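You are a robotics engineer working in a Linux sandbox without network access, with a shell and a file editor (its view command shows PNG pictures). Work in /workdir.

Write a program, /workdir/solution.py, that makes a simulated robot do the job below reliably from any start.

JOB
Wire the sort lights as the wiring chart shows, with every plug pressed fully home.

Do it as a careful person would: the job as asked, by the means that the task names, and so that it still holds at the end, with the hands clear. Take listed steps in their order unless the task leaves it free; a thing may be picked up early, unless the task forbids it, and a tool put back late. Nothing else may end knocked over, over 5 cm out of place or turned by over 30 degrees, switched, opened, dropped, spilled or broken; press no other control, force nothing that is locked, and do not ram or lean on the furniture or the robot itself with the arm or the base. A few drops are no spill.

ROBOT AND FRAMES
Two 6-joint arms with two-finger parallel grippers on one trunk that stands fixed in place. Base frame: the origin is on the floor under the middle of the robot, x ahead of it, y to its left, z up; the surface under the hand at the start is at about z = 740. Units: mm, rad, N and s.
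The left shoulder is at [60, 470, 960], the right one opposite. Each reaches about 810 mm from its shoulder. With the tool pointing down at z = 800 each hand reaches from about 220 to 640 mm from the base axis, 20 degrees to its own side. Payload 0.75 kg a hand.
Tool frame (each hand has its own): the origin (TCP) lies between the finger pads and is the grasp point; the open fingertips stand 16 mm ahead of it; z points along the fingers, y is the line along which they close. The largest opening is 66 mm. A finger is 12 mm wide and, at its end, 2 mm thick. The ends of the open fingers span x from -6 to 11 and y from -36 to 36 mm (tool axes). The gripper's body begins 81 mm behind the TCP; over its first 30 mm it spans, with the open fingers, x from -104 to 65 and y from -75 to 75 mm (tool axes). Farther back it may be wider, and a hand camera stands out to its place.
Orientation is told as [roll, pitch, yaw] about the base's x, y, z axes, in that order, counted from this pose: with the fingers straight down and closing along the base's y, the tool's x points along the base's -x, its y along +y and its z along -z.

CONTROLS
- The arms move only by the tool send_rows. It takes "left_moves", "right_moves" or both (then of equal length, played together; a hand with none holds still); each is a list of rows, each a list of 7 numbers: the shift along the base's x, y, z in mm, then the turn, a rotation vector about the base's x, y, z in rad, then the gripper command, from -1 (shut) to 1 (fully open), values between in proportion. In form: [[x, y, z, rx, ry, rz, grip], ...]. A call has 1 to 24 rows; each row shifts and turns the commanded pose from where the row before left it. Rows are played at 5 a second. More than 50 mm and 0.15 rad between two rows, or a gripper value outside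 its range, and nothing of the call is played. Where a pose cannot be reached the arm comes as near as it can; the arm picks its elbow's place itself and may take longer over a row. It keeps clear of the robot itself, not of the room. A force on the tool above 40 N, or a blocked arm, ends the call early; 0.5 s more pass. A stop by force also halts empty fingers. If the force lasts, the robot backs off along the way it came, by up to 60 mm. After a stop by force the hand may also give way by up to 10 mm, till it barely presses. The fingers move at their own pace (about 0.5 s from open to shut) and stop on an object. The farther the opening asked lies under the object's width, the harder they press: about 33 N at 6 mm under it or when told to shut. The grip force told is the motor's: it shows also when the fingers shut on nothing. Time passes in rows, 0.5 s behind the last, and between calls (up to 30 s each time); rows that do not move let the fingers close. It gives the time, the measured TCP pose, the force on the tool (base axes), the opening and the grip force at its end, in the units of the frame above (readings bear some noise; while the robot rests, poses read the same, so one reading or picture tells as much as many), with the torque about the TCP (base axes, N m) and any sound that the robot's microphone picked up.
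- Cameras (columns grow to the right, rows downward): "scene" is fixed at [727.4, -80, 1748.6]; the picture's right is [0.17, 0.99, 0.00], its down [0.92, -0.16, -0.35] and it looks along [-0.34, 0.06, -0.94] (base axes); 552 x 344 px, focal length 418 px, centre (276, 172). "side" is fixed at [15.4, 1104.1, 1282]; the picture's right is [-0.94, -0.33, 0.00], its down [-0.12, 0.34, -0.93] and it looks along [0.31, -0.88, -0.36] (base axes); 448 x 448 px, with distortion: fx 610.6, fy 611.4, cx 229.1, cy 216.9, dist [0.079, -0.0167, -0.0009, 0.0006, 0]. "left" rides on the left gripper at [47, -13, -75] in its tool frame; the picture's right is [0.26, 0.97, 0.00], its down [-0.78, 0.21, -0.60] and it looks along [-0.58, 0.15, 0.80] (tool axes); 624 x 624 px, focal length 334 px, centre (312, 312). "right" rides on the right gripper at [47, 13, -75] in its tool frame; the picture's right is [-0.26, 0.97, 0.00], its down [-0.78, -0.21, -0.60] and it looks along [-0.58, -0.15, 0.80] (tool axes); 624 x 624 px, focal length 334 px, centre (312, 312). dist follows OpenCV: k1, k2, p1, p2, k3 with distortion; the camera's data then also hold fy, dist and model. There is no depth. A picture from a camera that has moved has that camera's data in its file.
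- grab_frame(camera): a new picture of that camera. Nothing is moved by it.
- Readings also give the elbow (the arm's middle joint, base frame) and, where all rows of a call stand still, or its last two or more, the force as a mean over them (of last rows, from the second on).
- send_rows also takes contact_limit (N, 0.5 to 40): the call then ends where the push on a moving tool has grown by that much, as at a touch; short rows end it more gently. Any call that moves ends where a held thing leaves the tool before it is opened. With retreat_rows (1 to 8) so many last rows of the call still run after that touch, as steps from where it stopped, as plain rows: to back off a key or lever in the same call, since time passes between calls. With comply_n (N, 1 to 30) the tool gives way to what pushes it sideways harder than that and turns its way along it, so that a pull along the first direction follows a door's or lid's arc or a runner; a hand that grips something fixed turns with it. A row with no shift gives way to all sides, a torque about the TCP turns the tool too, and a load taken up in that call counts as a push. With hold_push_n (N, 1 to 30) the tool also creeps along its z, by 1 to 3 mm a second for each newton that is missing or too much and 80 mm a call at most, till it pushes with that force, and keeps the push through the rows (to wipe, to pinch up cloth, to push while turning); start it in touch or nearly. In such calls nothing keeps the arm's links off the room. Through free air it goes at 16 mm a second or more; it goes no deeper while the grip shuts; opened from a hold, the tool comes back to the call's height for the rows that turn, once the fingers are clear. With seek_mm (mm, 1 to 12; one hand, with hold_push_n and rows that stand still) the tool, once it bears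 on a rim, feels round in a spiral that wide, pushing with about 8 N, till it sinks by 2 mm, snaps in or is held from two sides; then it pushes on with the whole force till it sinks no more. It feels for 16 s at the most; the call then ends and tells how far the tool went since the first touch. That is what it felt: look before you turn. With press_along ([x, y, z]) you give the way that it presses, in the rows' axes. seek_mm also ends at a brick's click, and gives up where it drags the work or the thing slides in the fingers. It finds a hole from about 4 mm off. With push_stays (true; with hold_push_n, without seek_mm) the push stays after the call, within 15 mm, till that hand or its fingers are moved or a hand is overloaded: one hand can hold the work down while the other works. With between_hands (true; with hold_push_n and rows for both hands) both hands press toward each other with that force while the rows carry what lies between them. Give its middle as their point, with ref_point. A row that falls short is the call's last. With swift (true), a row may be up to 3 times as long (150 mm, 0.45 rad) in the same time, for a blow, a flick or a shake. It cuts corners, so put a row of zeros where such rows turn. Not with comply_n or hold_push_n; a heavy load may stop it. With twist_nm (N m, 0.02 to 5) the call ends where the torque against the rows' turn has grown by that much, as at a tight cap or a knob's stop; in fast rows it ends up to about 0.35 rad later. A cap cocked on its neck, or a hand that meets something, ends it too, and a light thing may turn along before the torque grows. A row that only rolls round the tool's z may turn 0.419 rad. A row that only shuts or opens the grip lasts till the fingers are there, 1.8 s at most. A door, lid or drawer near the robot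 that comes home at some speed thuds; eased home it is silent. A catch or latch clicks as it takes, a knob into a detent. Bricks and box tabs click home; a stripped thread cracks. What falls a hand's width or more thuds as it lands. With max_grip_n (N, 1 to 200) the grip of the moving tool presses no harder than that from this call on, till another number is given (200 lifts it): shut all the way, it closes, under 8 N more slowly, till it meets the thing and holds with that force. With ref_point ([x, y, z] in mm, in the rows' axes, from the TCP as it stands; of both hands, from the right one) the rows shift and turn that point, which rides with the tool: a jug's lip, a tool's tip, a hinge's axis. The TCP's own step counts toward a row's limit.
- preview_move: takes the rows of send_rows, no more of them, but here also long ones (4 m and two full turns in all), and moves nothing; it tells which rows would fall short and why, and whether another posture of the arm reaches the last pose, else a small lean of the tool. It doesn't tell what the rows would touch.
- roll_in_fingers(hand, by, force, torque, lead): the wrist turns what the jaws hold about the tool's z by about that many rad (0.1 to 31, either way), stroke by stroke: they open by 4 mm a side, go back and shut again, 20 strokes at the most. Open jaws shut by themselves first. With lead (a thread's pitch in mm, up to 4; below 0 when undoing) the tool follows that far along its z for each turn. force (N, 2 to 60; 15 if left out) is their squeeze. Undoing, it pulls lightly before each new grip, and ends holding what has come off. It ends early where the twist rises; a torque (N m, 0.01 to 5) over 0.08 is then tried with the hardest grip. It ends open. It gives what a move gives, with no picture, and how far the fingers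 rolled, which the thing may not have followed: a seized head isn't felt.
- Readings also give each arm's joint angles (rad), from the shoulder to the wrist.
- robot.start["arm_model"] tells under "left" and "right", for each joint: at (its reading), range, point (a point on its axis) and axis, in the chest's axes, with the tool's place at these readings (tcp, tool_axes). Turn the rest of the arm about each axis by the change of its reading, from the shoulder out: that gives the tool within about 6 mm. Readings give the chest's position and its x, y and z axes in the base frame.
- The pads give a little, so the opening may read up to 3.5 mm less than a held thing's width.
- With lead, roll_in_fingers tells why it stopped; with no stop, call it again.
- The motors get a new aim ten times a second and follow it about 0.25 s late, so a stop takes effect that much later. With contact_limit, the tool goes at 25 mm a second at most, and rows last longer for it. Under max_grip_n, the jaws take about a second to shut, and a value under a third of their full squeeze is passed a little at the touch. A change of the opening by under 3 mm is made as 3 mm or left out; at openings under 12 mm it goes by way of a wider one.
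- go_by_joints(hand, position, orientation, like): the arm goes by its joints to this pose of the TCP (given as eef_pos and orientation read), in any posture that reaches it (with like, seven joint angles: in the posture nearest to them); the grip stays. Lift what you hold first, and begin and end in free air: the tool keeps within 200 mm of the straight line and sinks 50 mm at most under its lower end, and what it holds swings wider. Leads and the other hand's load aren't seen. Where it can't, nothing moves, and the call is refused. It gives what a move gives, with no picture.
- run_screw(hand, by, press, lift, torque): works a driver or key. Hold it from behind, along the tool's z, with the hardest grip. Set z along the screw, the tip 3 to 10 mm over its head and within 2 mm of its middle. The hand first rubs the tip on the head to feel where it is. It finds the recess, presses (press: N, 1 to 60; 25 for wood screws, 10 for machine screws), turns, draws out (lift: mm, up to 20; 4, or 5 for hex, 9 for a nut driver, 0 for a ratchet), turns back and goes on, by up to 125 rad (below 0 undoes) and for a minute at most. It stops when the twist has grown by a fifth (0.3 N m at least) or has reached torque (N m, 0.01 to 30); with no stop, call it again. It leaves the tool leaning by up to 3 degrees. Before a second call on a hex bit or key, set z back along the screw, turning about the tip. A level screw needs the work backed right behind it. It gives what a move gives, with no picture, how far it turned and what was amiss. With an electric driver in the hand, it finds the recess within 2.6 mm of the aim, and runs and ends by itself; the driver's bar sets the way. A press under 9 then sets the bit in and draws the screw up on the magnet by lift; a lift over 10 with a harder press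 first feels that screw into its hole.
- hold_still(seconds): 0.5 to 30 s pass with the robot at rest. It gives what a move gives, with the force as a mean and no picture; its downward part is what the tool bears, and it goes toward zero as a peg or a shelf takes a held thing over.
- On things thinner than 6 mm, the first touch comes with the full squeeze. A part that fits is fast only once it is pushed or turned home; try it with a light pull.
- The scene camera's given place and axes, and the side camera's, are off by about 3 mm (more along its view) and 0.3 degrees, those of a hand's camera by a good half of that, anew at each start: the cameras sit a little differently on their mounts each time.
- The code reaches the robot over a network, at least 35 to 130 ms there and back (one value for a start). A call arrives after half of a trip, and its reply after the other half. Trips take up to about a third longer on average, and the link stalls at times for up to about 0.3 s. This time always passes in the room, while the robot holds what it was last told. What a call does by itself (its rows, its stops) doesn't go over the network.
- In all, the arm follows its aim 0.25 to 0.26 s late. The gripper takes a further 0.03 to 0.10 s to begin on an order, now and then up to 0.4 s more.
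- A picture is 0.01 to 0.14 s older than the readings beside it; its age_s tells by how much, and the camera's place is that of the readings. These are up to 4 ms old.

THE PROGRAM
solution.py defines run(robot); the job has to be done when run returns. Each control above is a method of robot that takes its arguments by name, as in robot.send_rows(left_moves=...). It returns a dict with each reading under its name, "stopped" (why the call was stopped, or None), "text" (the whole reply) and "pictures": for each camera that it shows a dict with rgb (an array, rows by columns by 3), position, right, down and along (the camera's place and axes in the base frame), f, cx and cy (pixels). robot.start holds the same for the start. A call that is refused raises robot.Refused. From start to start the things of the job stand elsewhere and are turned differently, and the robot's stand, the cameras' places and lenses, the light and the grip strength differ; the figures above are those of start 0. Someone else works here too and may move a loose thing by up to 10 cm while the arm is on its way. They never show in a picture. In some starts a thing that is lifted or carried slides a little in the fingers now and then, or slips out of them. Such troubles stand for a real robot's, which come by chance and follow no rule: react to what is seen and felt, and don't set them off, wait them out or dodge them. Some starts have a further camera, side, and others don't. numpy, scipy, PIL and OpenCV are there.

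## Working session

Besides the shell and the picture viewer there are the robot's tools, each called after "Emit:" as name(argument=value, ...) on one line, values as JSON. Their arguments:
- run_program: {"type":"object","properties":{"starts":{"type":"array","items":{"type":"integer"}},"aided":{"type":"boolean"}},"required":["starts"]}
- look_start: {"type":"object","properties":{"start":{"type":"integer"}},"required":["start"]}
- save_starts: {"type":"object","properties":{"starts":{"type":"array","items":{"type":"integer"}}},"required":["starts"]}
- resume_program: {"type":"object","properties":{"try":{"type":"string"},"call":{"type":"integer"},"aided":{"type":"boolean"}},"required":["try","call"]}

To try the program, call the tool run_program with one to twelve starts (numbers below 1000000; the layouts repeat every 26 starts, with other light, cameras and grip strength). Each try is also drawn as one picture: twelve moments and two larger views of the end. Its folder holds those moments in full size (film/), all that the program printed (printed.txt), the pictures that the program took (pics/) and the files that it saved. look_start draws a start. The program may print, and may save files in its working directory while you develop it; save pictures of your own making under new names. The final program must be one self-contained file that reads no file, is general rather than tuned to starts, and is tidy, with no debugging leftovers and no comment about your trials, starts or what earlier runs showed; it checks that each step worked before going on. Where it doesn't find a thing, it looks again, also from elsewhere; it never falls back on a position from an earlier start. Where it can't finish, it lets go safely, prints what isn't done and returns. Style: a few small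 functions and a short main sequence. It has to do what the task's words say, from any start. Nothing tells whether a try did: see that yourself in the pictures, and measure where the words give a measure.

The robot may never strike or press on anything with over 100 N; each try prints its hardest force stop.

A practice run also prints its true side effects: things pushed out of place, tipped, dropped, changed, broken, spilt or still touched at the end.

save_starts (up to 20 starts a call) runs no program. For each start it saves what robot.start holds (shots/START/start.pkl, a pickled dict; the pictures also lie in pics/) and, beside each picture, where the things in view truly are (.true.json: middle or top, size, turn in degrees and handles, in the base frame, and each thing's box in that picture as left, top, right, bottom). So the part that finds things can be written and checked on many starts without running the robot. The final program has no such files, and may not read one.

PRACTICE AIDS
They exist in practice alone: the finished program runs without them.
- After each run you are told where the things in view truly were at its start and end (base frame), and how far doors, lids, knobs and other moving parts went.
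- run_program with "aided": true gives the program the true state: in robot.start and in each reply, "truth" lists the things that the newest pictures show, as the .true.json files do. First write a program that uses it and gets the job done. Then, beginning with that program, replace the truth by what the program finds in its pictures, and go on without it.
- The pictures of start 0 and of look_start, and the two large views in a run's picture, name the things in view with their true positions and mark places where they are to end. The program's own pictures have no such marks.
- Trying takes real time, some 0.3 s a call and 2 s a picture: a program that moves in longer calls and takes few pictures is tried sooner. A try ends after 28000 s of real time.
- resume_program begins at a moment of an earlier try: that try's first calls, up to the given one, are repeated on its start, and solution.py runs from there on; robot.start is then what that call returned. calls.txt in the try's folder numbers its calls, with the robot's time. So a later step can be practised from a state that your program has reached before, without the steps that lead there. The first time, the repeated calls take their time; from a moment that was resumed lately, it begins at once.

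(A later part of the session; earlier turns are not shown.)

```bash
        lead = np.where(need > 0, np.clip(lead, LEAD_HIGH - 0.002, LEAD_HIGH + 0.012),
                        np.clip(lead, LEAD_LOW - 0.012, LEAD_LOW + 0.002))
        stirred = np.abs(need) > [0.0007, 0.002, 0.002, 0.003, 0.002, 0.004]
        self.play([np.where(stirred, self.q + need + lead, self.aim + 0.5 * need)])

    def settle(self, point, goal, R, within, tries=8):
        """Correct till a point (in tool axes) is this near to the goal, seen from above."""
        for _ in range(tries):
            a, A = self.pose()
            error = a + A @ point - goal
            LOG('  settle', error)  # DEV
            if np.linalg.norm(error[:2]) < within and error[2] < 1.5:
                return
            self.nudge(point, goal + np.clip(error[2], -2, 0) * Z, R)

    def push(self, point, force, aside=0 * X):
        """Bear down, or pull up, with this force at a point (in tool axes), and lean aside with that one."""
        _, R, J = self.forward(self.q)
        way, load = np.linalg.lstsq(J, np.r_[-Z, 0 * Z], rcond=1e-4)[0] * np.sign(force), aside - force * Z
        lead = (LEAD_LOW + LEAD_HIGH) / 2 + (LEAD_HIGH - LEAD_LOW) / 2 * np.tanh(way / 5e-4)
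        aim = self.q + lead + J.T @ np.r_[load, np.cross(R @ point, load)] / 1000 / STIFFNESS
        self.play([(self.aim + aim) / 2, aim])

E
cat > w_eye.py <<'E'
from w_arm import *

# ---------------------------------------------------------------------------------------------------------------------
# Seeing the row of units; its measures are counted from the controller's middle socket

BENCH, TOP = 740.0, 782.0  # heights of the bench and of the units' tops
FRONT, BAND, BACK = -30.1, 33.8, 78.0  # x of the units' front edge, and of the coloured band behind the sockets
SLATE = (50, 62, 80)
UNITS = [  # y, width, colour of the band
    (229.9, 69.8, SLATE), (139.4, 80.2, SLATE), (0.0, 157.0, SLATE), (-142.8, 87.5, (170, 40, 40)),
    (-240.8, 87.5, (35, 65, 160)), (-338.9, 87.5, (190, 160, 20)), (-436.9, 87.5, (25, 100, 50)), (-525.8, 65.5, SLATE)]
SOCKETS = {  # y
    'POWER DC': 229.9, 'SCANNER DATA': 139.4, 'CONTROLLER DC': 50.6, 'CONTROLLER DATA': 0.0, 'CONTROLLER OUT': -50.6,
    'A IN': -120.8, 'A OUT': -164.8, 'B IN': -218.8, 'B OUT': -262.8, 'C IN': -316.9, 'C OUT': -360.9,
    'D IN': -414.9, 'D OUT': -458.9, 'BUZZER IN': -525.8}

# The outlines of the fingers in the left hand's picture, at openings of 66 and 16 mm.
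FINGERS_WIDE = np.array([[(0, 199), (209, 195), (211, 232), (-22, 624), (-22, 624)],
                         [(624, 340), (415, 254), (403, 285), (462, 624), (624, 624)]])
FINGERS_NARROW = np.array([[(0, 226), (296, 217), (294, 252), (172, 624), (0, 624)],
                           [(624, 344), (346, 234), (333, 268), (358, 624), (624, 624)]])


class View:
    """A picture, the pose of its camera, and the pixels that the fingers leave free."""

    def __init__(self, picture, side=None, opening=66.0):
        self.rgb, self.f = picture['rgb'].astype(np.float32), picture['f']
        self.centre = np.array([picture['cx'], picture['cy']]) - 0.5
        self.place = np.array(picture['position'], float)
        self.axes = Rotation.from_matrix(np.c_[picture['right'], picture['down'], picture['along']]).as_matrix()
        free = np.ones(self.rgb.shape[:2], np.uint8)
        if side:
            for finger in FINGERS_NARROW + (FINGERS_WIDE - FINGERS_NARROW) * (opening - 16) / 50:
                cv2.fillPoly(free, [finger.astype(np.int32)], 0)
        self.free = free[:, ::-1].copy() if side == 'right' else free
        self.masks, self.bench, self.change = {}, None, None

    def project(self, points, change=None):
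        place, axes = (self.place, self.axes) if change is None else self.moved(change)
        local = (points - place) @ axes
        return self.centre + self.f * local[..., :2] / np.maximum(local[..., 2:], 1.0)

    def moved(self, change):
        return self.place + change[:3], rot(change[3:]) @ self.axes

    def shows(self, points):
        """Which of these points are in plain sight, from not too far aside."""
        sights = points - self.place
        steep = -sights[..., 2] > np.hypot(sights[..., 0], sights[..., 1])
        return steep & (sample(self.free, self.project(points)) > 0)

    def on_plane(self, pixels, z):
        rays = np.c_[(pixels - self.centre) / self.f, np.ones(len(pixels))] @ self.axes.T
        return self.place + rays * (z - self.place[2]) / np.minimum(rays[:, 2:], -0.01)

    def from_above(self, image, xs, ys, z):
        """The image laid on a level plane (rows along x, columns along y), and where it is valid."""
        plane = np.stack([*np.meshgrid(xs, ys, indexing='ij'), np.full((len(xs), len(ys)), z)], -1)
        grid = self.project(plane).astype(np.float32)
        return cv2.remap(image, grid, None, cv2.INTER_LINEAR), cv2.remap(self.free, grid, None, cv2.INTER_NEAREST) > 0


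def sample(image, pixels):
    return map_coordinates(image, [pixels[..., 1], pixels[..., 0]], order=1, cval=0.0)


def blur(image, sigma):
    return cv2.GaussianBlur(image, (0, 0), sigma)


def segment(a, b, normal, count):
    share = (np.arange(count)[:, None] + 0.5) / count
    return a * (1 - share) + b * share, np.tile(normal, (count, 1))


def rectangle(middle, deep, wide, count):
    sides = [segment(middle + k * a * u / 2 - (b / 2 - 1) * v, middle + k * a * u / 2 + (b / 2 - 1) * v, k * u, count)
             for k in (1, -1) for a, u, b, v in ((deep, X, wide, Y), (wide, Y, deep, X))]
    return [np.vstack(part) for part in zip(*sides)]


def socket_outline(name):
    if name.endswith('DC'):
        angle = np.arange(12) * np.pi / 6
        normals = np.c_[np.cos(angle), np.sin(angle), 0 * angle]
        return 3.3 * normals + SOCKETS[name] * Y, normals
    return rectangle(SOCKETS[name] * Y, 5.8 if name.endswith('DATA') else 9.2, 13.2, 4)


def row_edges():
    """Points on the edges of sockets, display and units, and their normals, which point from dark to light."""
    parts = [socket_outline(name) for name in SOCKETS]
    points, normals = rectangle(58.2 * X, 25.1, 80.7, 6)
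    parts.append((points, -normals))
    for y, width, _ in UNITS:
        right, left = (y - width / 2 + 4) * Y, (y + width / 2 - 4) * Y
        parts.append(segment(BAND * X + right, BAND * X + left, -X, 14))
        parts.append(segment(FRONT * X + right, FRONT * X + left, X, 4))
        for k in (1, -1):
            side = (y + k * width / 2) * Y
            parts.append(segment((FRONT + 4) * X + side, (BAND - 3) * X + side, -k * Y, 4))
    return [np.vstack(part) for part in zip(*parts)]


def features(rgb):
    """Local contrast and two colour differences, none of which depends much on the light."""
    logs = np.log(rgb + 12)
    red, green, blue = logs.transpose(2, 0, 1)
    layers = np.dstack([logs.min(2), red - green, (red + green) / 2 - blue]).astype(np.float32)
    return np.clip(layers - blur(layers, 8), -0.5, 0.5)


def match_row(view, xs, ys):
    """How well the row of units fits with the middle of its controller at each of these places (2 mm apart)."""
    pattern = np.full((70, 440, 3), (70, 100, 85), np.float32)
    front, band, back = (round((x + 44) / 2) for x in (FRONT, BAND, BACK))
    for y, width, colour in UNITS:
        columns = slice(round((y - width / 2 + 590) / 2), round((y + width / 2 + 590) / 2))
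        pattern[front:band, columns], pattern[band:back, columns] = (160, 165, 175), colour
    for y in SOCKETS.values():
        cv2.circle(pattern, (round((y + 590) / 2), 22), 2, (20, 20, 20), -1)
    xs, ys = np.arange(xs[0] - 44, xs[-1] + 95, 2), np.arange(ys[0] - 590, ys[-1] + 289, 2)
    seen, valid = view.from_above(view.rgb, xs, ys, TOP)
    seen = features(np.where(valid[..., None], seen, seen[valid].mean(0) if valid.any() else 0)) * valid[..., None]
    return cv2.matchTemplate(seen, features(pattern), cv2.TM_CCORR)


def locate_row(pictures):
    """The middle of the controller, from the fixed camera and, less sharply, from the hands' cameras."""
    xs, ys, score = np.arange(420, 660, 2), np.arange(-100, 500, 2), 0
    for name, side, doubt in (('scene', None, 3), ('left', 'left', 9), ('right', 'right', 9)):
        match = match_row(View(pictures[name], side), xs, ys)
        score = score + blur(cv2.dilate(match, np.ones((doubt, doubt))), doubt / 2)
    i, j = np.unravel_index(score.argmax(), score.shape)
    return xs[i], ys[j]


def find_edges(view, image, pixels, normals, span, either_way=False):
    """Where the image rises most steeply along each normal within span pixels, and how steeply."""
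    steps = np.arange(-span, span + 0.1, 0.5)
    track = pixels[:, None] + steps[:, None] * normals[:, None]
    values = np.stack([sample(layer, track) for layer in np.atleast_3d(image).transpose(2, 0, 1)], -1)
    slope = values[:, 2:] - values[:, :-2]
    slope = np.linalg.norm(slope, axis=2) if either_way else slope[..., 0]
    best = np.clip(np.argmax(slope * np.exp(-0.7 * (steps[1:-1] / span) ** 2), 1), 1, slope.shape[1] - 2)
    a, b, c = (slope[np.arange(len(best)), best + k] for k in (-1, 0, 1))
    shift = steps[best + 1] + 0.5 * np.clip(0.5 * (a - c) / np.minimum(a - 2 * b + c, -1e-6), -1, 1)
    return shift, np.where(sample(view.free, track).min(1) > 0, b, 0.0)


def image_normals(view, points, normals, change):
    """Level edges in the picture: their pixels and normals."""
    pixels = view.project(points, change)
    along = view.project(points + np.cross(Z, normals), change) - pixels
    outward = view.project(points + normals, change) - pixels
    across = along[:, ::-1] * [-1, 1] / (np.linalg.norm(along, axis=1, keepdims=True) + 1e-9)
    return pixels, across * np.sign(np.sum(across * outward, 1, keepdims=True))


def fit_row(view, points, normals, prior, change):
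    """Correct the camera's pose till the edges fit; gives how many agree of how many, the change and its spread."""
    grey = blur(np.log(view.rgb.min(2) + 20), 0.8)
    shown = sample(view.free, view.project(points, change)) > 0
    points, normals, weight = points[shown], normals[shown], np.linalg.inv(prior)
    if len(points) < 30:
        return 0, len(points), change, prior
    for span in (12, 10, 8, 6, 5, 4, 3, 3):
        pixels, across = image_normals(view, points, normals, change)
        shift, strength = find_edges(view, grey, pixels, across, span)
        _, J = slopes(lambda c: np.sum((view.project(points, c) - pixels) * across, 1), change, [0.1] * 3 + [1e-4] * 3)
        step, clear = np.zeros(6), ramp(strength, 0, 0.12) ** 2
        for _ in range(4):
            trust = clear / (1 + ((shift - J @ step) / (span / 5)) ** 2) / (span / 2.5) ** 2
            spread = np.linalg.inv(J.T @ (J * trust[:, None]) + weight)
            step = spread @ (J.T @ (trust * shift) - weight @ change)
        change = change + step
    return int(np.sum((np.abs(shift - J @ step) < 1) & (strength > 0.05))), len(points), change, spread


class Survey:
    """A Kalman filter for the row's place and heading and, for each arm, the errors of joints, shoulder and camera."""
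    ARM_SPREAD = np.r_[np.radians([0.8, 0.5, 0.5, 2, 2, 2]), [1.5] * 3, [1.5] * 3, [0.003] * 3]
    PICTURE_SPREAD = np.r_[[0.8] * 3, [0.004] * 3]

    def __init__(self, x, y):
        self.state = np.r_[x, y, TOP, 0.0, np.zeros(30)]
        self.spread = np.diag(np.r_[8, 8, 0.5, 0.004, self.ARM_SPREAD, self.ARM_SPREAD] ** 2)
        self.edges = row_edges()

    def errors(self, sign, state=None):
        return (self.state if state is None else state)[4:].reshape(2, -1)[int(sign > 0)]

    def camera(self, state, sign, q, place, axes):
        """The true pose of a hand's camera that is read to have this one."""
        errors = self.errors(sign, state)
        (a, A, _), (b, B, _) = forward(sign, q), forward(sign, q + errors[:6])
        return b + errors[6:9] + B @ (A.T @ (place - a) + errors[9:12]), B @ rot(errors[12:]) @ A.T @ axes

    def point(self, offset):
        return self.state[:3] + offset @ rot(self.state[3] * Z).T

    def register(self, view, prior, filled):
        """The change of the view's pose that makes the row fit, and its spread; None if the row is not seen well."""
        points, normals = self.edges
        bare = np.ones(len(points), bool)
        for name in filled:
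            bare &= np.linalg.norm(points - SOCKETS[name] * Y, axis=1) > 12
        starts = [np.zeros(6)]
        if np.trace(prior[3:, 3:]) > 0.012 ** 2:
            near = np.arange(-30, 31, 2)
            match = match_row(view, self.state[0] + near, self.state[1] + near)
            i, j = np.unravel_index(match.argmax(), match.shape)
            starts.append(np.r_[-near[i], -near[j], np.zeros(4)])
        fits = [fit_row(view, self.point(points[bare]), normals[bare], prior, start) for start in starts]
        agree, shown, change, spread = max(fits, key=itemgetter(0))
        LOG('  row', agree, shown, float(change @ np.linalg.solve(prior, change)), change[:3], np.degrees(change[3:]))  # DEV
        if agree < max(25, 0.4 * shown) or change @ np.linalg.solve(prior, change) > 50:
            return None, None
        return change, spread

    def update(self, view, sign, q, filled):
        """Learn from a view and set its pose by the kinematics; gives what change of it the row still asks for."""
        def relative(state):
            place, axes = self.camera(state, *read)
            back = rot((self.state[3] - state[3]) * Z)
            return np.r_[self.state[:3] + back @ (place - state[:3]), turn_of(back @ axes @ view.axes.T)]

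        read = sign, q, view.place, view.axes
        view.place, view.axes = self.camera(self.state, *read)
        _, H = slopes(relative, self.state, 1e-4)
        prior = H @ self.spread @ H.T + np.diag(self.PICTURE_SPREAD ** 2)
        change, spread = self.register(view, prior, filled)
        if change is None:
            return None
        (place, axes), before = view.moved(change), self.state
        gain = self.spread @ H.T @ np.linalg.inv(prior)
        self.state, self.spread = self.state + gain @ change, self.spread - gain @ (prior - spread) @ gain.T
        view.place, view.axes = self.camera(self.state, *read)
        onward = rot((self.state[3] - before[3]) * Z)
        return np.r_[self.state[:3] + onward @ (place - before[:3]) - view.place, turn_of(onward @ axes @ view.axes.T)]

E
cat > w_plug.py <<'E'
from w_eye import *

# ---------------------------------------------------------------------------------------------------------------------
# Seeing the plugs

# Length, width and thickness of each kind of plug's body, and of its metal shell.
BODY = {'link': (28.0, 17.0, 14.0), 'scanner': (30.0, 18.0, 13.0), 'power': (30.0, 13.0, 13.0)}
SHELL = {'link': (13.0, 11.7, 8.0), 'scanner': (9.0, 12.0, 4.5), 'power': (10.0, 5.5, 5.5)}
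CORD = ((4, 3.2), (6, 2.9), (11, 2.2), (14, 2.2), (17, 2.2))  # distance behind the body, and radius there


class Plug:
    """The middle of a plug body's front face, and its axes: toward the tip, along its width, along its thickness."""

    def __init__(self, kind, place, axes, score=0.0, view=None):
        self.kind, self.place, self.axes, self.score, self.view = kind, place, axes, score, view

    def at(self, local):
        return self.place + local @ self.axes.T

    def moved(self, change):
        """The plug shifted, and turned about its middle, in its own axes."""
        pivot = -BODY[self.kind][0] / 2 * X
        axes = self.axes @ rot(change[3:6])
        return Plug(self.kind, self.at(pivot + change[:3]) - axes @ pivot, axes, self.score, self.view)

    def carried(self, p, R):
        return Plug(self.kind, p + R @ self.place, R @ self.axes, self.score)

    def middle(self):
        return self.at(-BODY[self.kind][0] / 2 * X)

    def tip(self):
        return self.at(SHELL[self.kind][0] * X)

    def level_axes(self):
        return rot(np.arctan2(self.axes[1, 0], self.axes[0, 0]) * Z)

    def lowest(self):
        body = self.at((CORNERS - X) * BODY[self.kind] / 2 - 1.5 * CORNERS)
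        shell = self.at((CORNERS + X) * SHELL[self.kind] / 2 - CORNERS)
        return min(body[:, 2].min() - 1.5, shell[:, 2].min() - 1)


def same_place(a, b, within):
    return np.linalg.norm((a.middle() - b.middle())[:2]) < within


def bench_colour(view):
    logs = np.log(view.rgb[view.free > 0] + 6)
    return np.median(logs[(logs[:, 1] - logs[:, 0] > 0.12) & (logs[:, 1] > logs[:, 2] - 0.05)], 0)


def lead_mask(view, kind):
    """How much each pixel looks like a lead of this kind; colours are taken against the bench's green."""
    if kind in view.masks:
        return view.masks[kind]
    red, green, blue = (np.log(blur(view.rgb, 0.8) + 6) - view.bench).transpose(2, 0, 1)
    warm, cold = red - green - 0.23, blue - green - 0.12
    orange = ramp(-cold / np.maximum(warm, 0.05), 0.35, 0.65)
    if kind == 'link':
        mask = ramp(warm, 0.08, 0.32) * orange
    elif kind == 'power':
        mask = ramp(warm, 0.2, 0.55) * (1 - orange)
    else:
        grey = ramp(warm + 0.6 * cold, -0.2, -0.08) * ramp(warm, 0.25, 0.1) * ramp(cold, 0.32, 0.18)
        mask = grey * ramp(green, 0.05, -0.2)
    return view.masks.setdefault(kind, (mask * view.free).astype(np.float32))


def trace_cord(view, plug):
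    """Pixels along the cord that leaves a plug, as far as it can be followed; it goes straight on at crossings."""
    mask, length = blur(lead_mask(view, plug.kind), 1.0), BODY[plug.kind][0]
    back, at = view.project(plug.at(np.outer([-length + 2, -length - 3], X)))
    step, heading, path = np.linalg.norm(at - back), np.arctan2(*(at - back)[::-1]), [at]
    turns = np.linspace(-0.7, 0.7, 21)
    for _ in range(70):
        ways = step * np.c_[np.cos(heading + turns), np.sin(heading + turns)]
        support = sample(mask, path[-1] + ways[:, None] * np.arange(0.5, 2.6, 0.5)[:, None]).mean(1)
        best = np.argmax(support - 0.4 * turns ** 2)
        if support[best] < 0.2:
            break
        heading += turns[best]
        path.append(path[-1] + ways[best])
    return np.array(path)


def cord_behind(view, plug):
    """The plug, turned end for end if a cord leaves only what was taken for its front."""
    turned = plug.moved(np.r_[0 * X, np.pi * Z])
    return turned if len(trace_cord(view, plug)) < 5 and len(trace_cord(view, turned)) > 11 else plug


def plug_pattern(kind, angle, pitch):
    """A filter for a body of the lead's colour with a cord behind it, and nothing such beside or before it."""
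    length, width, thickness = BODY[kind]
    a, b = np.meshgrid(*[np.arange(-22, 23) * pitch] * 2, indexing='ij')
    along, aside = a * np.cos(angle) + b * np.sin(angle), np.abs(b * np.cos(angle) - a * np.sin(angle))
    parts = ((1.0, (np.abs(along) < length / 2 - 1) & (aside < (width + thickness) / 4 - 1.5)),
             (-0.7, (np.abs(along) < length / 2) & (aside > width / 2 + 3) & (aside < width / 2 + 9)),
             (-0.35, (along > length / 2 + 3) & (along < length / 2 + 13) & (aside < 4)),
             (-0.35, (along < -length / 2 - 4) & (along > -length / 2 - 12) & (aside > 6) & (aside < 11)),
             (0.35, (along < -length / 2 - 2) & (along > -length / 2 - 18) & (aside < 2.5)))
    return sum(weight * part / part.sum() for weight, part in parts).astype(np.float32)


def spot_plugs(view, kind, xs, ys):
    """The plugs of one kind that lie about level on this part of the bench."""
    z, length, angles = BENCH + 9, BODY[kind][0], np.radians(np.arange(0, 360, 10))
    mask, valid = view.from_above(lead_mask(view, kind) ** 2, xs, ys, z)
    scores = np.array([cv2.filter2D(mask, -1, plug_pattern(kind, angle, xs[1] - xs[0])) for angle in angles])
    best, found = scores.max(0) * cv2.erode(valid.astype(np.uint8), np.ones((19, 19))), []
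    while best.max() > 0.92 and len(found) < 12:
        i, j = np.unravel_index(best.argmax(), best.shape)
        axes = rot(angles[scores[:, i, j].argmax()] * Z)
        place = np.array([xs[i], ys[j], z]) + axes[:, 0] * length / 2
        found.append(cord_behind(view, Plug(kind, place, axes, float(best[i, j]), view)))
        for x, y, _ in found[-1].at(np.outer([-10, -length, -length - 12], X)):
            best[np.hypot(*np.meshgrid(xs - x, ys - y, indexing='ij')) < 13] = 0
    return found


def box_outline(view, plug, corners, radius):
    """Points (in the plug's axes), picture normals and radii on the outline of a rounded box; and its hull."""
    pixels = view.project(plug.at(corners))
    hull = cv2.convexHull(pixels.astype(np.float32), returnPoints=False).ravel()
    found = []
    for i, j in zip(hull, np.roll(hull, 1)):
        along = pixels[j] - pixels[i]
        if np.linalg.norm(along) > 5:
            normal = unit(along[::-1] * [-1, 1])
            normal *= np.sign(normal @ (pixels[i] - pixels.mean(0)))
            shares = np.linspace(0.06, 0.94, int(np.clip(np.linalg.norm(along) / 4, 3, 14)))
            found += [(corners[i] + t * (corners[j] - corners[i]), normal, radius) for t in shares]
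    return found, pixels[hull].astype(np.float32)


def outline(view, plug):
    """Outline points, normals and radii of body, cord and shell, and which of them belong to the shell."""
    def unhidden(parts):
        margin = 1.6 * view.f / np.linalg.norm(plug.place - view.place) + 2
        return [part for part in parts
                if cv2.pointPolygonTest(hull, view.project(plug.at(part[0])).tolist(), True) < -margin]

    body, shell = np.array(BODY[plug.kind]), np.array(SHELL[plug.kind])
    found, hull = box_outline(view, plug, (CORNERS - X) * body / 2 - 1.6 * CORNERS, 1.6)
    ends = view.project(plug.at(np.array([0 * X, -body[0] * X])))
    normal = unit((ends[1] - ends[0])[::-1] * [-1, 1] + 1e-6)
    found += unhidden((-(body[0] + back) * X, k * normal, radius) for back, radius in CORD for k in (1, -1))
    if plug.kind == 'power':
        metal = [(ahead * X, k * normal, shell[1] / 2) for ahead in np.linspace(2, 8, 5) for k in (1, -1)]
    else:
        metal = box_outline(view, plug, (CORNERS + X) * (shell - 1.5 * X) / 2 - 0.2 * CORNERS, 0.2)[0]
        metal = [part for part in metal if abs(part[1] @ normal) > 0.7]
    points, normals, radii = map(np.array, zip(*found, *unhidden(metal)))
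    return points, normals, radii, np.arange(len(points)) >= len(found)


class Silhouette:
    """A plug's outline in one view, and the edges that the picture has near it."""

    def __init__(self, view, plug):
        self.view, self.scale = view, view.f / np.linalg.norm(plug.place - view.place)
        self.mask, self.colour = -blur(lead_mask(view, plug.kind), 0.7), blur(np.sqrt(view.rgb), 0.7)

    def pixels(self, plug, sway):
        points = plug.at(self.points)
        radii = self.radii * self.view.f / np.linalg.norm(points - self.view.place, axis=1)
        return self.view.project(points) + self.normals * radii[:, None] + sway

    def search(self, plug, sway, span):
        """Find the edges of the lead's colour within span mm; with no span, any edge that is very near."""
        self.points, self.normals, self.radii, metal = outline(self.view, plug)
        pixels = self.pixels(plug, sway)
        if span:
            shift, strength = find_edges(self.view, self.mask, pixels, self.normals, max(round(span * self.scale), 3))
            self.trust = ramp(strength, 0, 0.15) ** 2 * ~metal
        else:
            shift, strength = find_edges(self.view, self.colour, pixels, self.normals, 2.5, True)
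            self.trust = ramp(strength, 0, 0.5) ** 2
        self.edges = pixels + shift[:, None] * self.normals
        self.width = np.full(len(shift), max(span * self.scale / 3, 0.6))

    def misfit(self, plug, sway):
        return np.sum((self.pixels(plug, sway) - self.edges) * self.normals, 1)


def fit_plug(views, start, doubts):
    """Fit a plug's outline to its pictures, of which all but the last may sway a little; the last gives the score.

    doubts(plug) tells how far a pose goes against what is known besides, in standard deviations.
    """
    def misfit(x):
        plug, pairs = start.moved(x), list(zip(shapes, x[6:].reshape(-1, 2)))
        sways = [sway / (shape.scale * (0.01 if shape is shapes[-1] else 1.5)) for shape, sway in pairs]
        return np.concatenate([shape.misfit(plug, sway) for shape, sway in pairs] + [doubts(plug)] + sways)

    shapes, x = [Silhouette(view, start) for view in views], np.zeros(6 + 2 * len(views))
    damping = np.diag(np.r_[[0.01] * 3, [10] * 3, np.zeros(len(x) - 6)])
    for span in (5.0, 4.0, 3.0, 2.0, 1.4, 0.0, 0.0):
        for shape, sway in zip(shapes, x[6:].reshape(-1, 2)):
            shape.search(start.moved(x), sway, span)
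        trust, width = np.concatenate([(shape.trust, shape.width) for shape in shapes], 1)
        miss, J = slopes(misfit, x, 1e-3)
        step = np.zeros(len(x))
        for _ in range(4):
            left = (miss + J @ step)[:len(trust)]
            weight = np.r_[trust / (1 + (left / width) ** 2) / (1.5 * width) ** 2, np.ones(len(miss) - len(trust))]
            step = -np.linalg.solve(J.T @ (J * weight[:, None]) + damping, J.T @ (weight * miss))
        x = x + step
    plug, agreement = start.moved(x), np.sqrt(trust) * np.exp(-(left / 0.9) ** 2)
    plug.score = float(agreement[-len(shapes[-1].trust):].mean() - 0.003 * np.sum(np.square(doubts(plug))))
    plug.view = views[-1]
    return plug


def fit_lying(views, seen):
    """The full pose of a plug that rests on the bench: flat or on its side, level or with its tip down."""
    def doubts(plug):
        return [(plug.lowest() - BENCH) / 2.0, plug.axes[2, 0] / 0.3, plug.axes[2, 1] * plug.axes[2, 2] / 0.2]

    sight, fits = unit(seen.middle() - views[0].place), []
    for roll, pitch in itertools.product((0.0,) if seen.kind == 'power' else (0.0, np.pi / 2), (0.0, 0.35)):
        start = Plug(seen.kind, 0 * X, seen.level_axes() @ rot(pitch * Y) @ rot(roll * X))
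        start.place = seen.middle() - start.middle()
        start.place = start.place + sight * (BENCH - start.lowest()) / sight[2]
        fits.append(fit_plug(views, start, doubts))
    LOG('  lying', *[f'{p.score:.2f} {p.middle()[2]:.0f} {describe(p).round()}' for p in fits])  # DEV
    return max(fits, key=lambda plug: plug.score - 0.05 * abs(plug.axes[2, 1]))


def fit_near(view, expected, spread, starts):
    """The pose of a plug that is expected here; spread is in its own axes, starts are changes to try from."""
    def doubts(plug):
        return np.r_[(plug.middle() - expected.middle()) @ expected.axes, turn_of(expected.axes.T @ plug.axes)] / spread

    return max((fit_plug([view], expected.moved(np.array(start, float)), doubts) for start in starts), key=SCORE)


def describe(plug):  # DEV
    return np.degrees([np.arctan2(plug.axes[1, 0], plug.axes[0, 0]), -np.arcsin(plug.axes[2, 0]), np.arctan2(plug.axes[2, 1], plug.axes[2, 2])])  # DEV
E
cat > w_cell.py <<'E'
from w_plug import *

# ---------------------------------------------------------------------------------------------------------------------
# Moving and looking about the bench

HAND_SLICES = (  # z, and the x and y of points on the hand, in tool axes
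    (-10, (-10, 10), (-22, 22)), (-35, (-16, 16), (-32, 32)), (-60, (-22, 22), (-42, 0, 42)),
    (-81, (-32, 32), (-75, -38, 0, 38, 75)), (-111, (-32, 32), (-75, 0, 75)), (-170, (-40, 40), (-40, 40)),
    (-72, (65,), (-25, 25)), (-100, (65,), (-25, 25)),
    (-81, (-104, -80, -55), (-22, 0, 22)), (-120, (-104, -70), (-22, 22)))
HAND_POINTS = np.array([(x, y, z) for z, xs, ys in HAND_SLICES for x in xs for y in ys], float)
FIXTURES = [  # boxes from the controller's middle socket: bench, units, their lamps, chart
    ((-900, -900, -200), (900, 900, BENCH - TOP)), ((FRONT, -560, -50), (BACK, 266, 0)),
    ((BAND, -560, -50), (BACK, 266, 26)), ((115, -600, -50), (400, 400, 300))]
TRUNK = np.array([(-300, -610, 0), (187, 610, 845)])


def roomy(q):
    """Whether a posture leaves every joint some way to go."""
    return q[1] < 1.13 and 0.6 < q[2] < 2.85 and max(abs(q[3]), abs(q[5])) < 2.9


def strain(q):
    """How poor a posture is: nearly stretched, nearly folded, or with the wrist nearly straight or wound up."""
    stretched, wound = max(ramp(q[1], 1.0, 1.13), ramp(q[2], 0.9, 0.6)), ramp(max(abs(q[3]), abs(q[5])), 2.3, 2.9)
    return 3 * stretched + 3 * ramp(q[2], 2.55, 2.85) + 3 * ramp(abs(q[4]), 0.45, 0.15) + 2 * wound


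def detour(arm, a, b):
    """The cost of going between two postures, with the turning that the tool does beyond need."""
    def angle(A, B):
        return np.arccos(np.clip((np.sum(A * B) - 1) / 2, -1, 1))

    turns = [arm.forward(a + t * (b - a))[1] for t in (0, 0.25, 0.5, 0.75, 1)]
    return 0.2 * np.abs(b - a)[3:].sum() + 1.5 * (sum(map(angle, turns, turns[1:])) - angle(turns[0], turns[-1]))


def route(arm, poses, start=None):
    """Cost and postures of the cheapest way through a list of poses, each with its choices of (place, axes, cost)."""
    def onward(way, q, cost):
        total, path = way
        return total + cost + (detour(arm, path[-1], q) if path else 0), path + [q]

    ways = [(0.0, [] if start is None else [start])]
    for choices in poses:
        options = [(q, cost + 0.5 * strain(q)) for p, R, cost in choices for q in arm.postures(p, R) if roomy(q)]
        ways = [min((onward(way, *option) for way in ways), key=COST) for option in options]
        if not ways:
            return np.inf, []
    return min(ways, key=COST)


def patch(middle, deep, wide):
    """A grid of points round a place."""
    shares = np.linspace(-1, 1, 7)
    return np.array([middle + a * deep * X + b * wide * Y for a in shares for b in shares])


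class Cell:
    """The two arms, and what is known of the bench."""

    def __init__(self, robot):
        self.robot = robot
        self.arms = [Arm(robot, 'left'), Arm(robot, 'right')]
        self.survey = Survey(*locate_row(robot.start['pictures']))
        self.busy = list(self.arms)  # the arms that are not parked
        self.seated, self.home = [], set()  # the sockets that hold a plug, and those in which it is home
        self.loose, self.untouched = [], []  # the plugs on the bench, and those of leads that are not in work
        self.expected = None  # where the loose plug of the lead in work should lie
        self.tried, self.turnovers = [], 0  # the grasps so far, and how often a plug was tipped over
        self.eyes = {arm.side: View(robot.start['pictures'][arm.side], arm.side) for arm in self.arms}  # in tool axes
        for arm in self.arms:
            (p, R), eye = arm.pose(), self.eyes[arm.side]
            eye.place, eye.axes, eye.bench = (eye.place - p) @ R, R.T @ eye.axes, bench_colour(eye)

    def socket(self, name):
        return self.survey.point(SOCKETS[name] * Y)

    def bench(self, before, y):
        """The place on the bench that lies so far before the line of sockets."""
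        return np.array([self.survey.state[0] - before, y, BENCH])

    def lying(self, kind, before, y, heading):
        """A plug that would lie flat at such a place, with its tip this way (degrees)."""
        return Plug(kind, self.bench(before, y) + 7 * Z, rot(np.radians(heading) * Z))

    def before_row(self, ys):
        """Those of these places across the bench that lie before the row, and not beyond its ends."""
        return [y for y in ys if -545 < y - self.survey.state[1] < 215]

    def picture(self, arm):
        """A new view from this hand; it also refines what is known of the arms' errors."""
        view = View(self.robot.grab_frame(camera=arm.side)['pictures'][arm.side], arm.side, arm.opening)
        view.bench, view.change = self.eyes[arm.side].bench, self.survey.update(view, arm.sign, arm.q, self.seated)
        for each in self.arms:
            each.offsets, each.shift = np.split(self.survey.errors(each.sign)[:9], [6])
        return view

    def clearance(self, p, R, arches=False):
        """How far the hand, its fingertips aside, stays from fixtures, trunk and seated plugs, or their cords too."""
        reach = np.array([45, 20, 130]) if arches else np.array([7, 9, 45])
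        plugs = [(SOCKETS[name] * Y - reach, SOCKETS[name] * Y + reach) for name in self.seated]
        low, high = np.transpose([*FIXTURES, TRUNK - self.survey.state[:3], *plugs], (1, 0, 2))
        points = (p + HAND_POINTS @ R.T - self.survey.state[:3])[:, None]
        outside = np.maximum(low - points, points - high)
        return (np.linalg.norm(np.maximum(outside, 0), axis=2) + np.minimum(outside.max(2), 0)).min()

    def way(self, arm, q, margin, hump=0, arches=False):
        """A path to a posture, with as small a hump as keeps the hand clear."""
        def room(path):
            return min(self.clearance(*arm.forward(each)[:2], arches) for each in path)

        margin = min(margin, room([arm.q, q]) - 3)
        paths = [arm.swing(arm.q, q, hump + more) for more in (0, 40, 90, 160)]
        return next((path for path in paths if room(path) > margin), max(paths, key=room))

    def move(self, arm, q):
        """Bring an empty hand to a posture: straight by the joints where that is clear."""
        room = [self.clearance(*arm.forward(arm.q + t * (q - arm.q))[:2], True) for t in np.linspace(0, 1, 16)]
        if min(room) < min(30, room[0] - 3, room[-1] - 3) or not arm.jump(q):
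            arm.travel(self.way(arm, q, 30, arches=True))

    def park(self, arm):
        place = np.array([360.0, -440.0 * arm.sign, 1010.0])
        options = [q for roll in (0, 180) for q in arm.postures(place, tool_axes(25 * arm.sign, 10, roll))]
        self.move(arm, min(options, key=lambda q: np.abs(q - arm.q).sum()))
        self.busy = [each for each in self.busy if each is not arm]

    def go(self, arm, q):
        """Bring an empty hand to a posture, once the other arm is out of the way."""
        for other in [each for each in self.busy if each is not arm]:
            self.park(other)
        self.busy = [arm]
        self.move(arm, q)

    def viewpoints(self, arm, points, distance, wish):
        """Cost, arm and posture of the ways in which the hand's camera can see these points."""
        mount, eye = self.eyes[arm.side], copy.copy(self.eyes[arm.side])
        for yaw, tilt, roll, low in itertools.product(range(-90, 91, 30), (-15, 5, 25, 45), (0, 180), (-0.12, -0.3)):
            R = tool_axes(yaw, tilt, roll)
            sight = R @ unit(np.array([low, -0.06 * arm.sign, 1]))
            eye.place, eye.axes = points.mean(0) - distance * sight, R @ mount.axes
            p = eye.place - R @ mount.place
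            postures = [q for q in arm.postures(p, R) if roomy(q)]
            if postures and self.clearance(p, R) > 25:
                cost = 14 * (1 - eye.shows(points).mean()) + 4 * np.linalg.norm(sight - unit(wish))
                cost += 5 * ramp(self.clearance(p, R, True), 40, 0) + 1.5 * (arm not in self.busy)
                yield from ((cost + 0.7 * strain(q) + np.abs(q - arm.q).sum() / 4, arm, q) for q in postures)

    def look(self, points, distance, wish, arms):
        """A picture of these points, taken about along the wished direction with the fingers open."""
        options = [option for arm in arms for option in self.viewpoints(arm, points, distance, wish)]
        if not options:
            raise Trouble('there is no place to look from')
        _, arm, q = min(options, key=COST)
        self.go(arm, q)
        if arm.opening < 60:
            arm.set_opening(66)
        return self.picture(arm)

    def look_for_plugs(self, points, distance, wish=-Z, arms=None):
        """The loose plugs on a patch of the bench; they replace what was remembered there."""
        def in_sight(plug):
            return view.shows(plug.middle() + CORNERS * [14, 14, 0]).all() and abs(plug.middle()[1] - ys.mean()) < 220

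        view, row = self.look(points, distance, wish, arms or self.arms), self.survey.state[0]
        xs, ys = np.arange(row - 330, row - 10, 1.5), points[:, 1].mean() + np.arange(-240, 240, 1.5)
        found = [plug for kind in BODY for plug in spot_plugs(view, kind, xs, ys)
                 if in_sight(plug) and 35 < row - plug.middle()[0] < 300]
        self.loose = apart_from([old for old in self.loose if not in_sight(old)], found) + found
        KEEP('look', view, plugs=found)  # DEV
        LOG('look', points.mean(0), view.shows(points).mean(), *[(p.kind[0], *p.middle()[:2].round().astype(int).tolist(), round(describe(p)[0]), round(p.score, 2)) for p in found])  # DEV
        return found

    def calibrate(self):
        """Let each hand see the row from postures that differ much, which brings out the errors of its joints."""
        def cost(option):
            return option[0] - 2.5 * min((np.linalg.norm(option[2] - old) for old in used), default=0)

        for arm in self.arms:
            y = np.clip(-270 * arm.sign, self.socket('D IN')[1], self.socket('SCANNER DATA')[1])
            points, wish, used = patch(self.bench(-10, y) + (TOP - BENCH) * Z, 40, 100), 0.5 * X - Z, []
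            options = [option for distance in (190, 260) for option in self.viewpoints(arm, points, distance, wish)]
            for _ in range(4):
                used.append(min(options, key=cost)[2])
                self.go(arm, used[-1])
                self.picture(arm)

    def sweep(self):
        """Look over the whole bench before the row."""
        for y in np.linspace(220, -460, 5) + self.survey.state[1]:
            self.look_for_plugs(patch(self.bench(135, y), 85, 115), 310, arms=[self.arms[int(y < 0)]])

E
python3 - <<'E'
from ed import *
sub('w_plug.py',"def bench_colour(view):",'''def apart_from(plugs, others, within=15):
    """Those of these plugs that are at the place of none of the others."""
    return [plug for plug in plugs if not any(same_place(plug, other, within) for other in others)]


def bench_colour(view):''')
E
```

```text
(no output)
```

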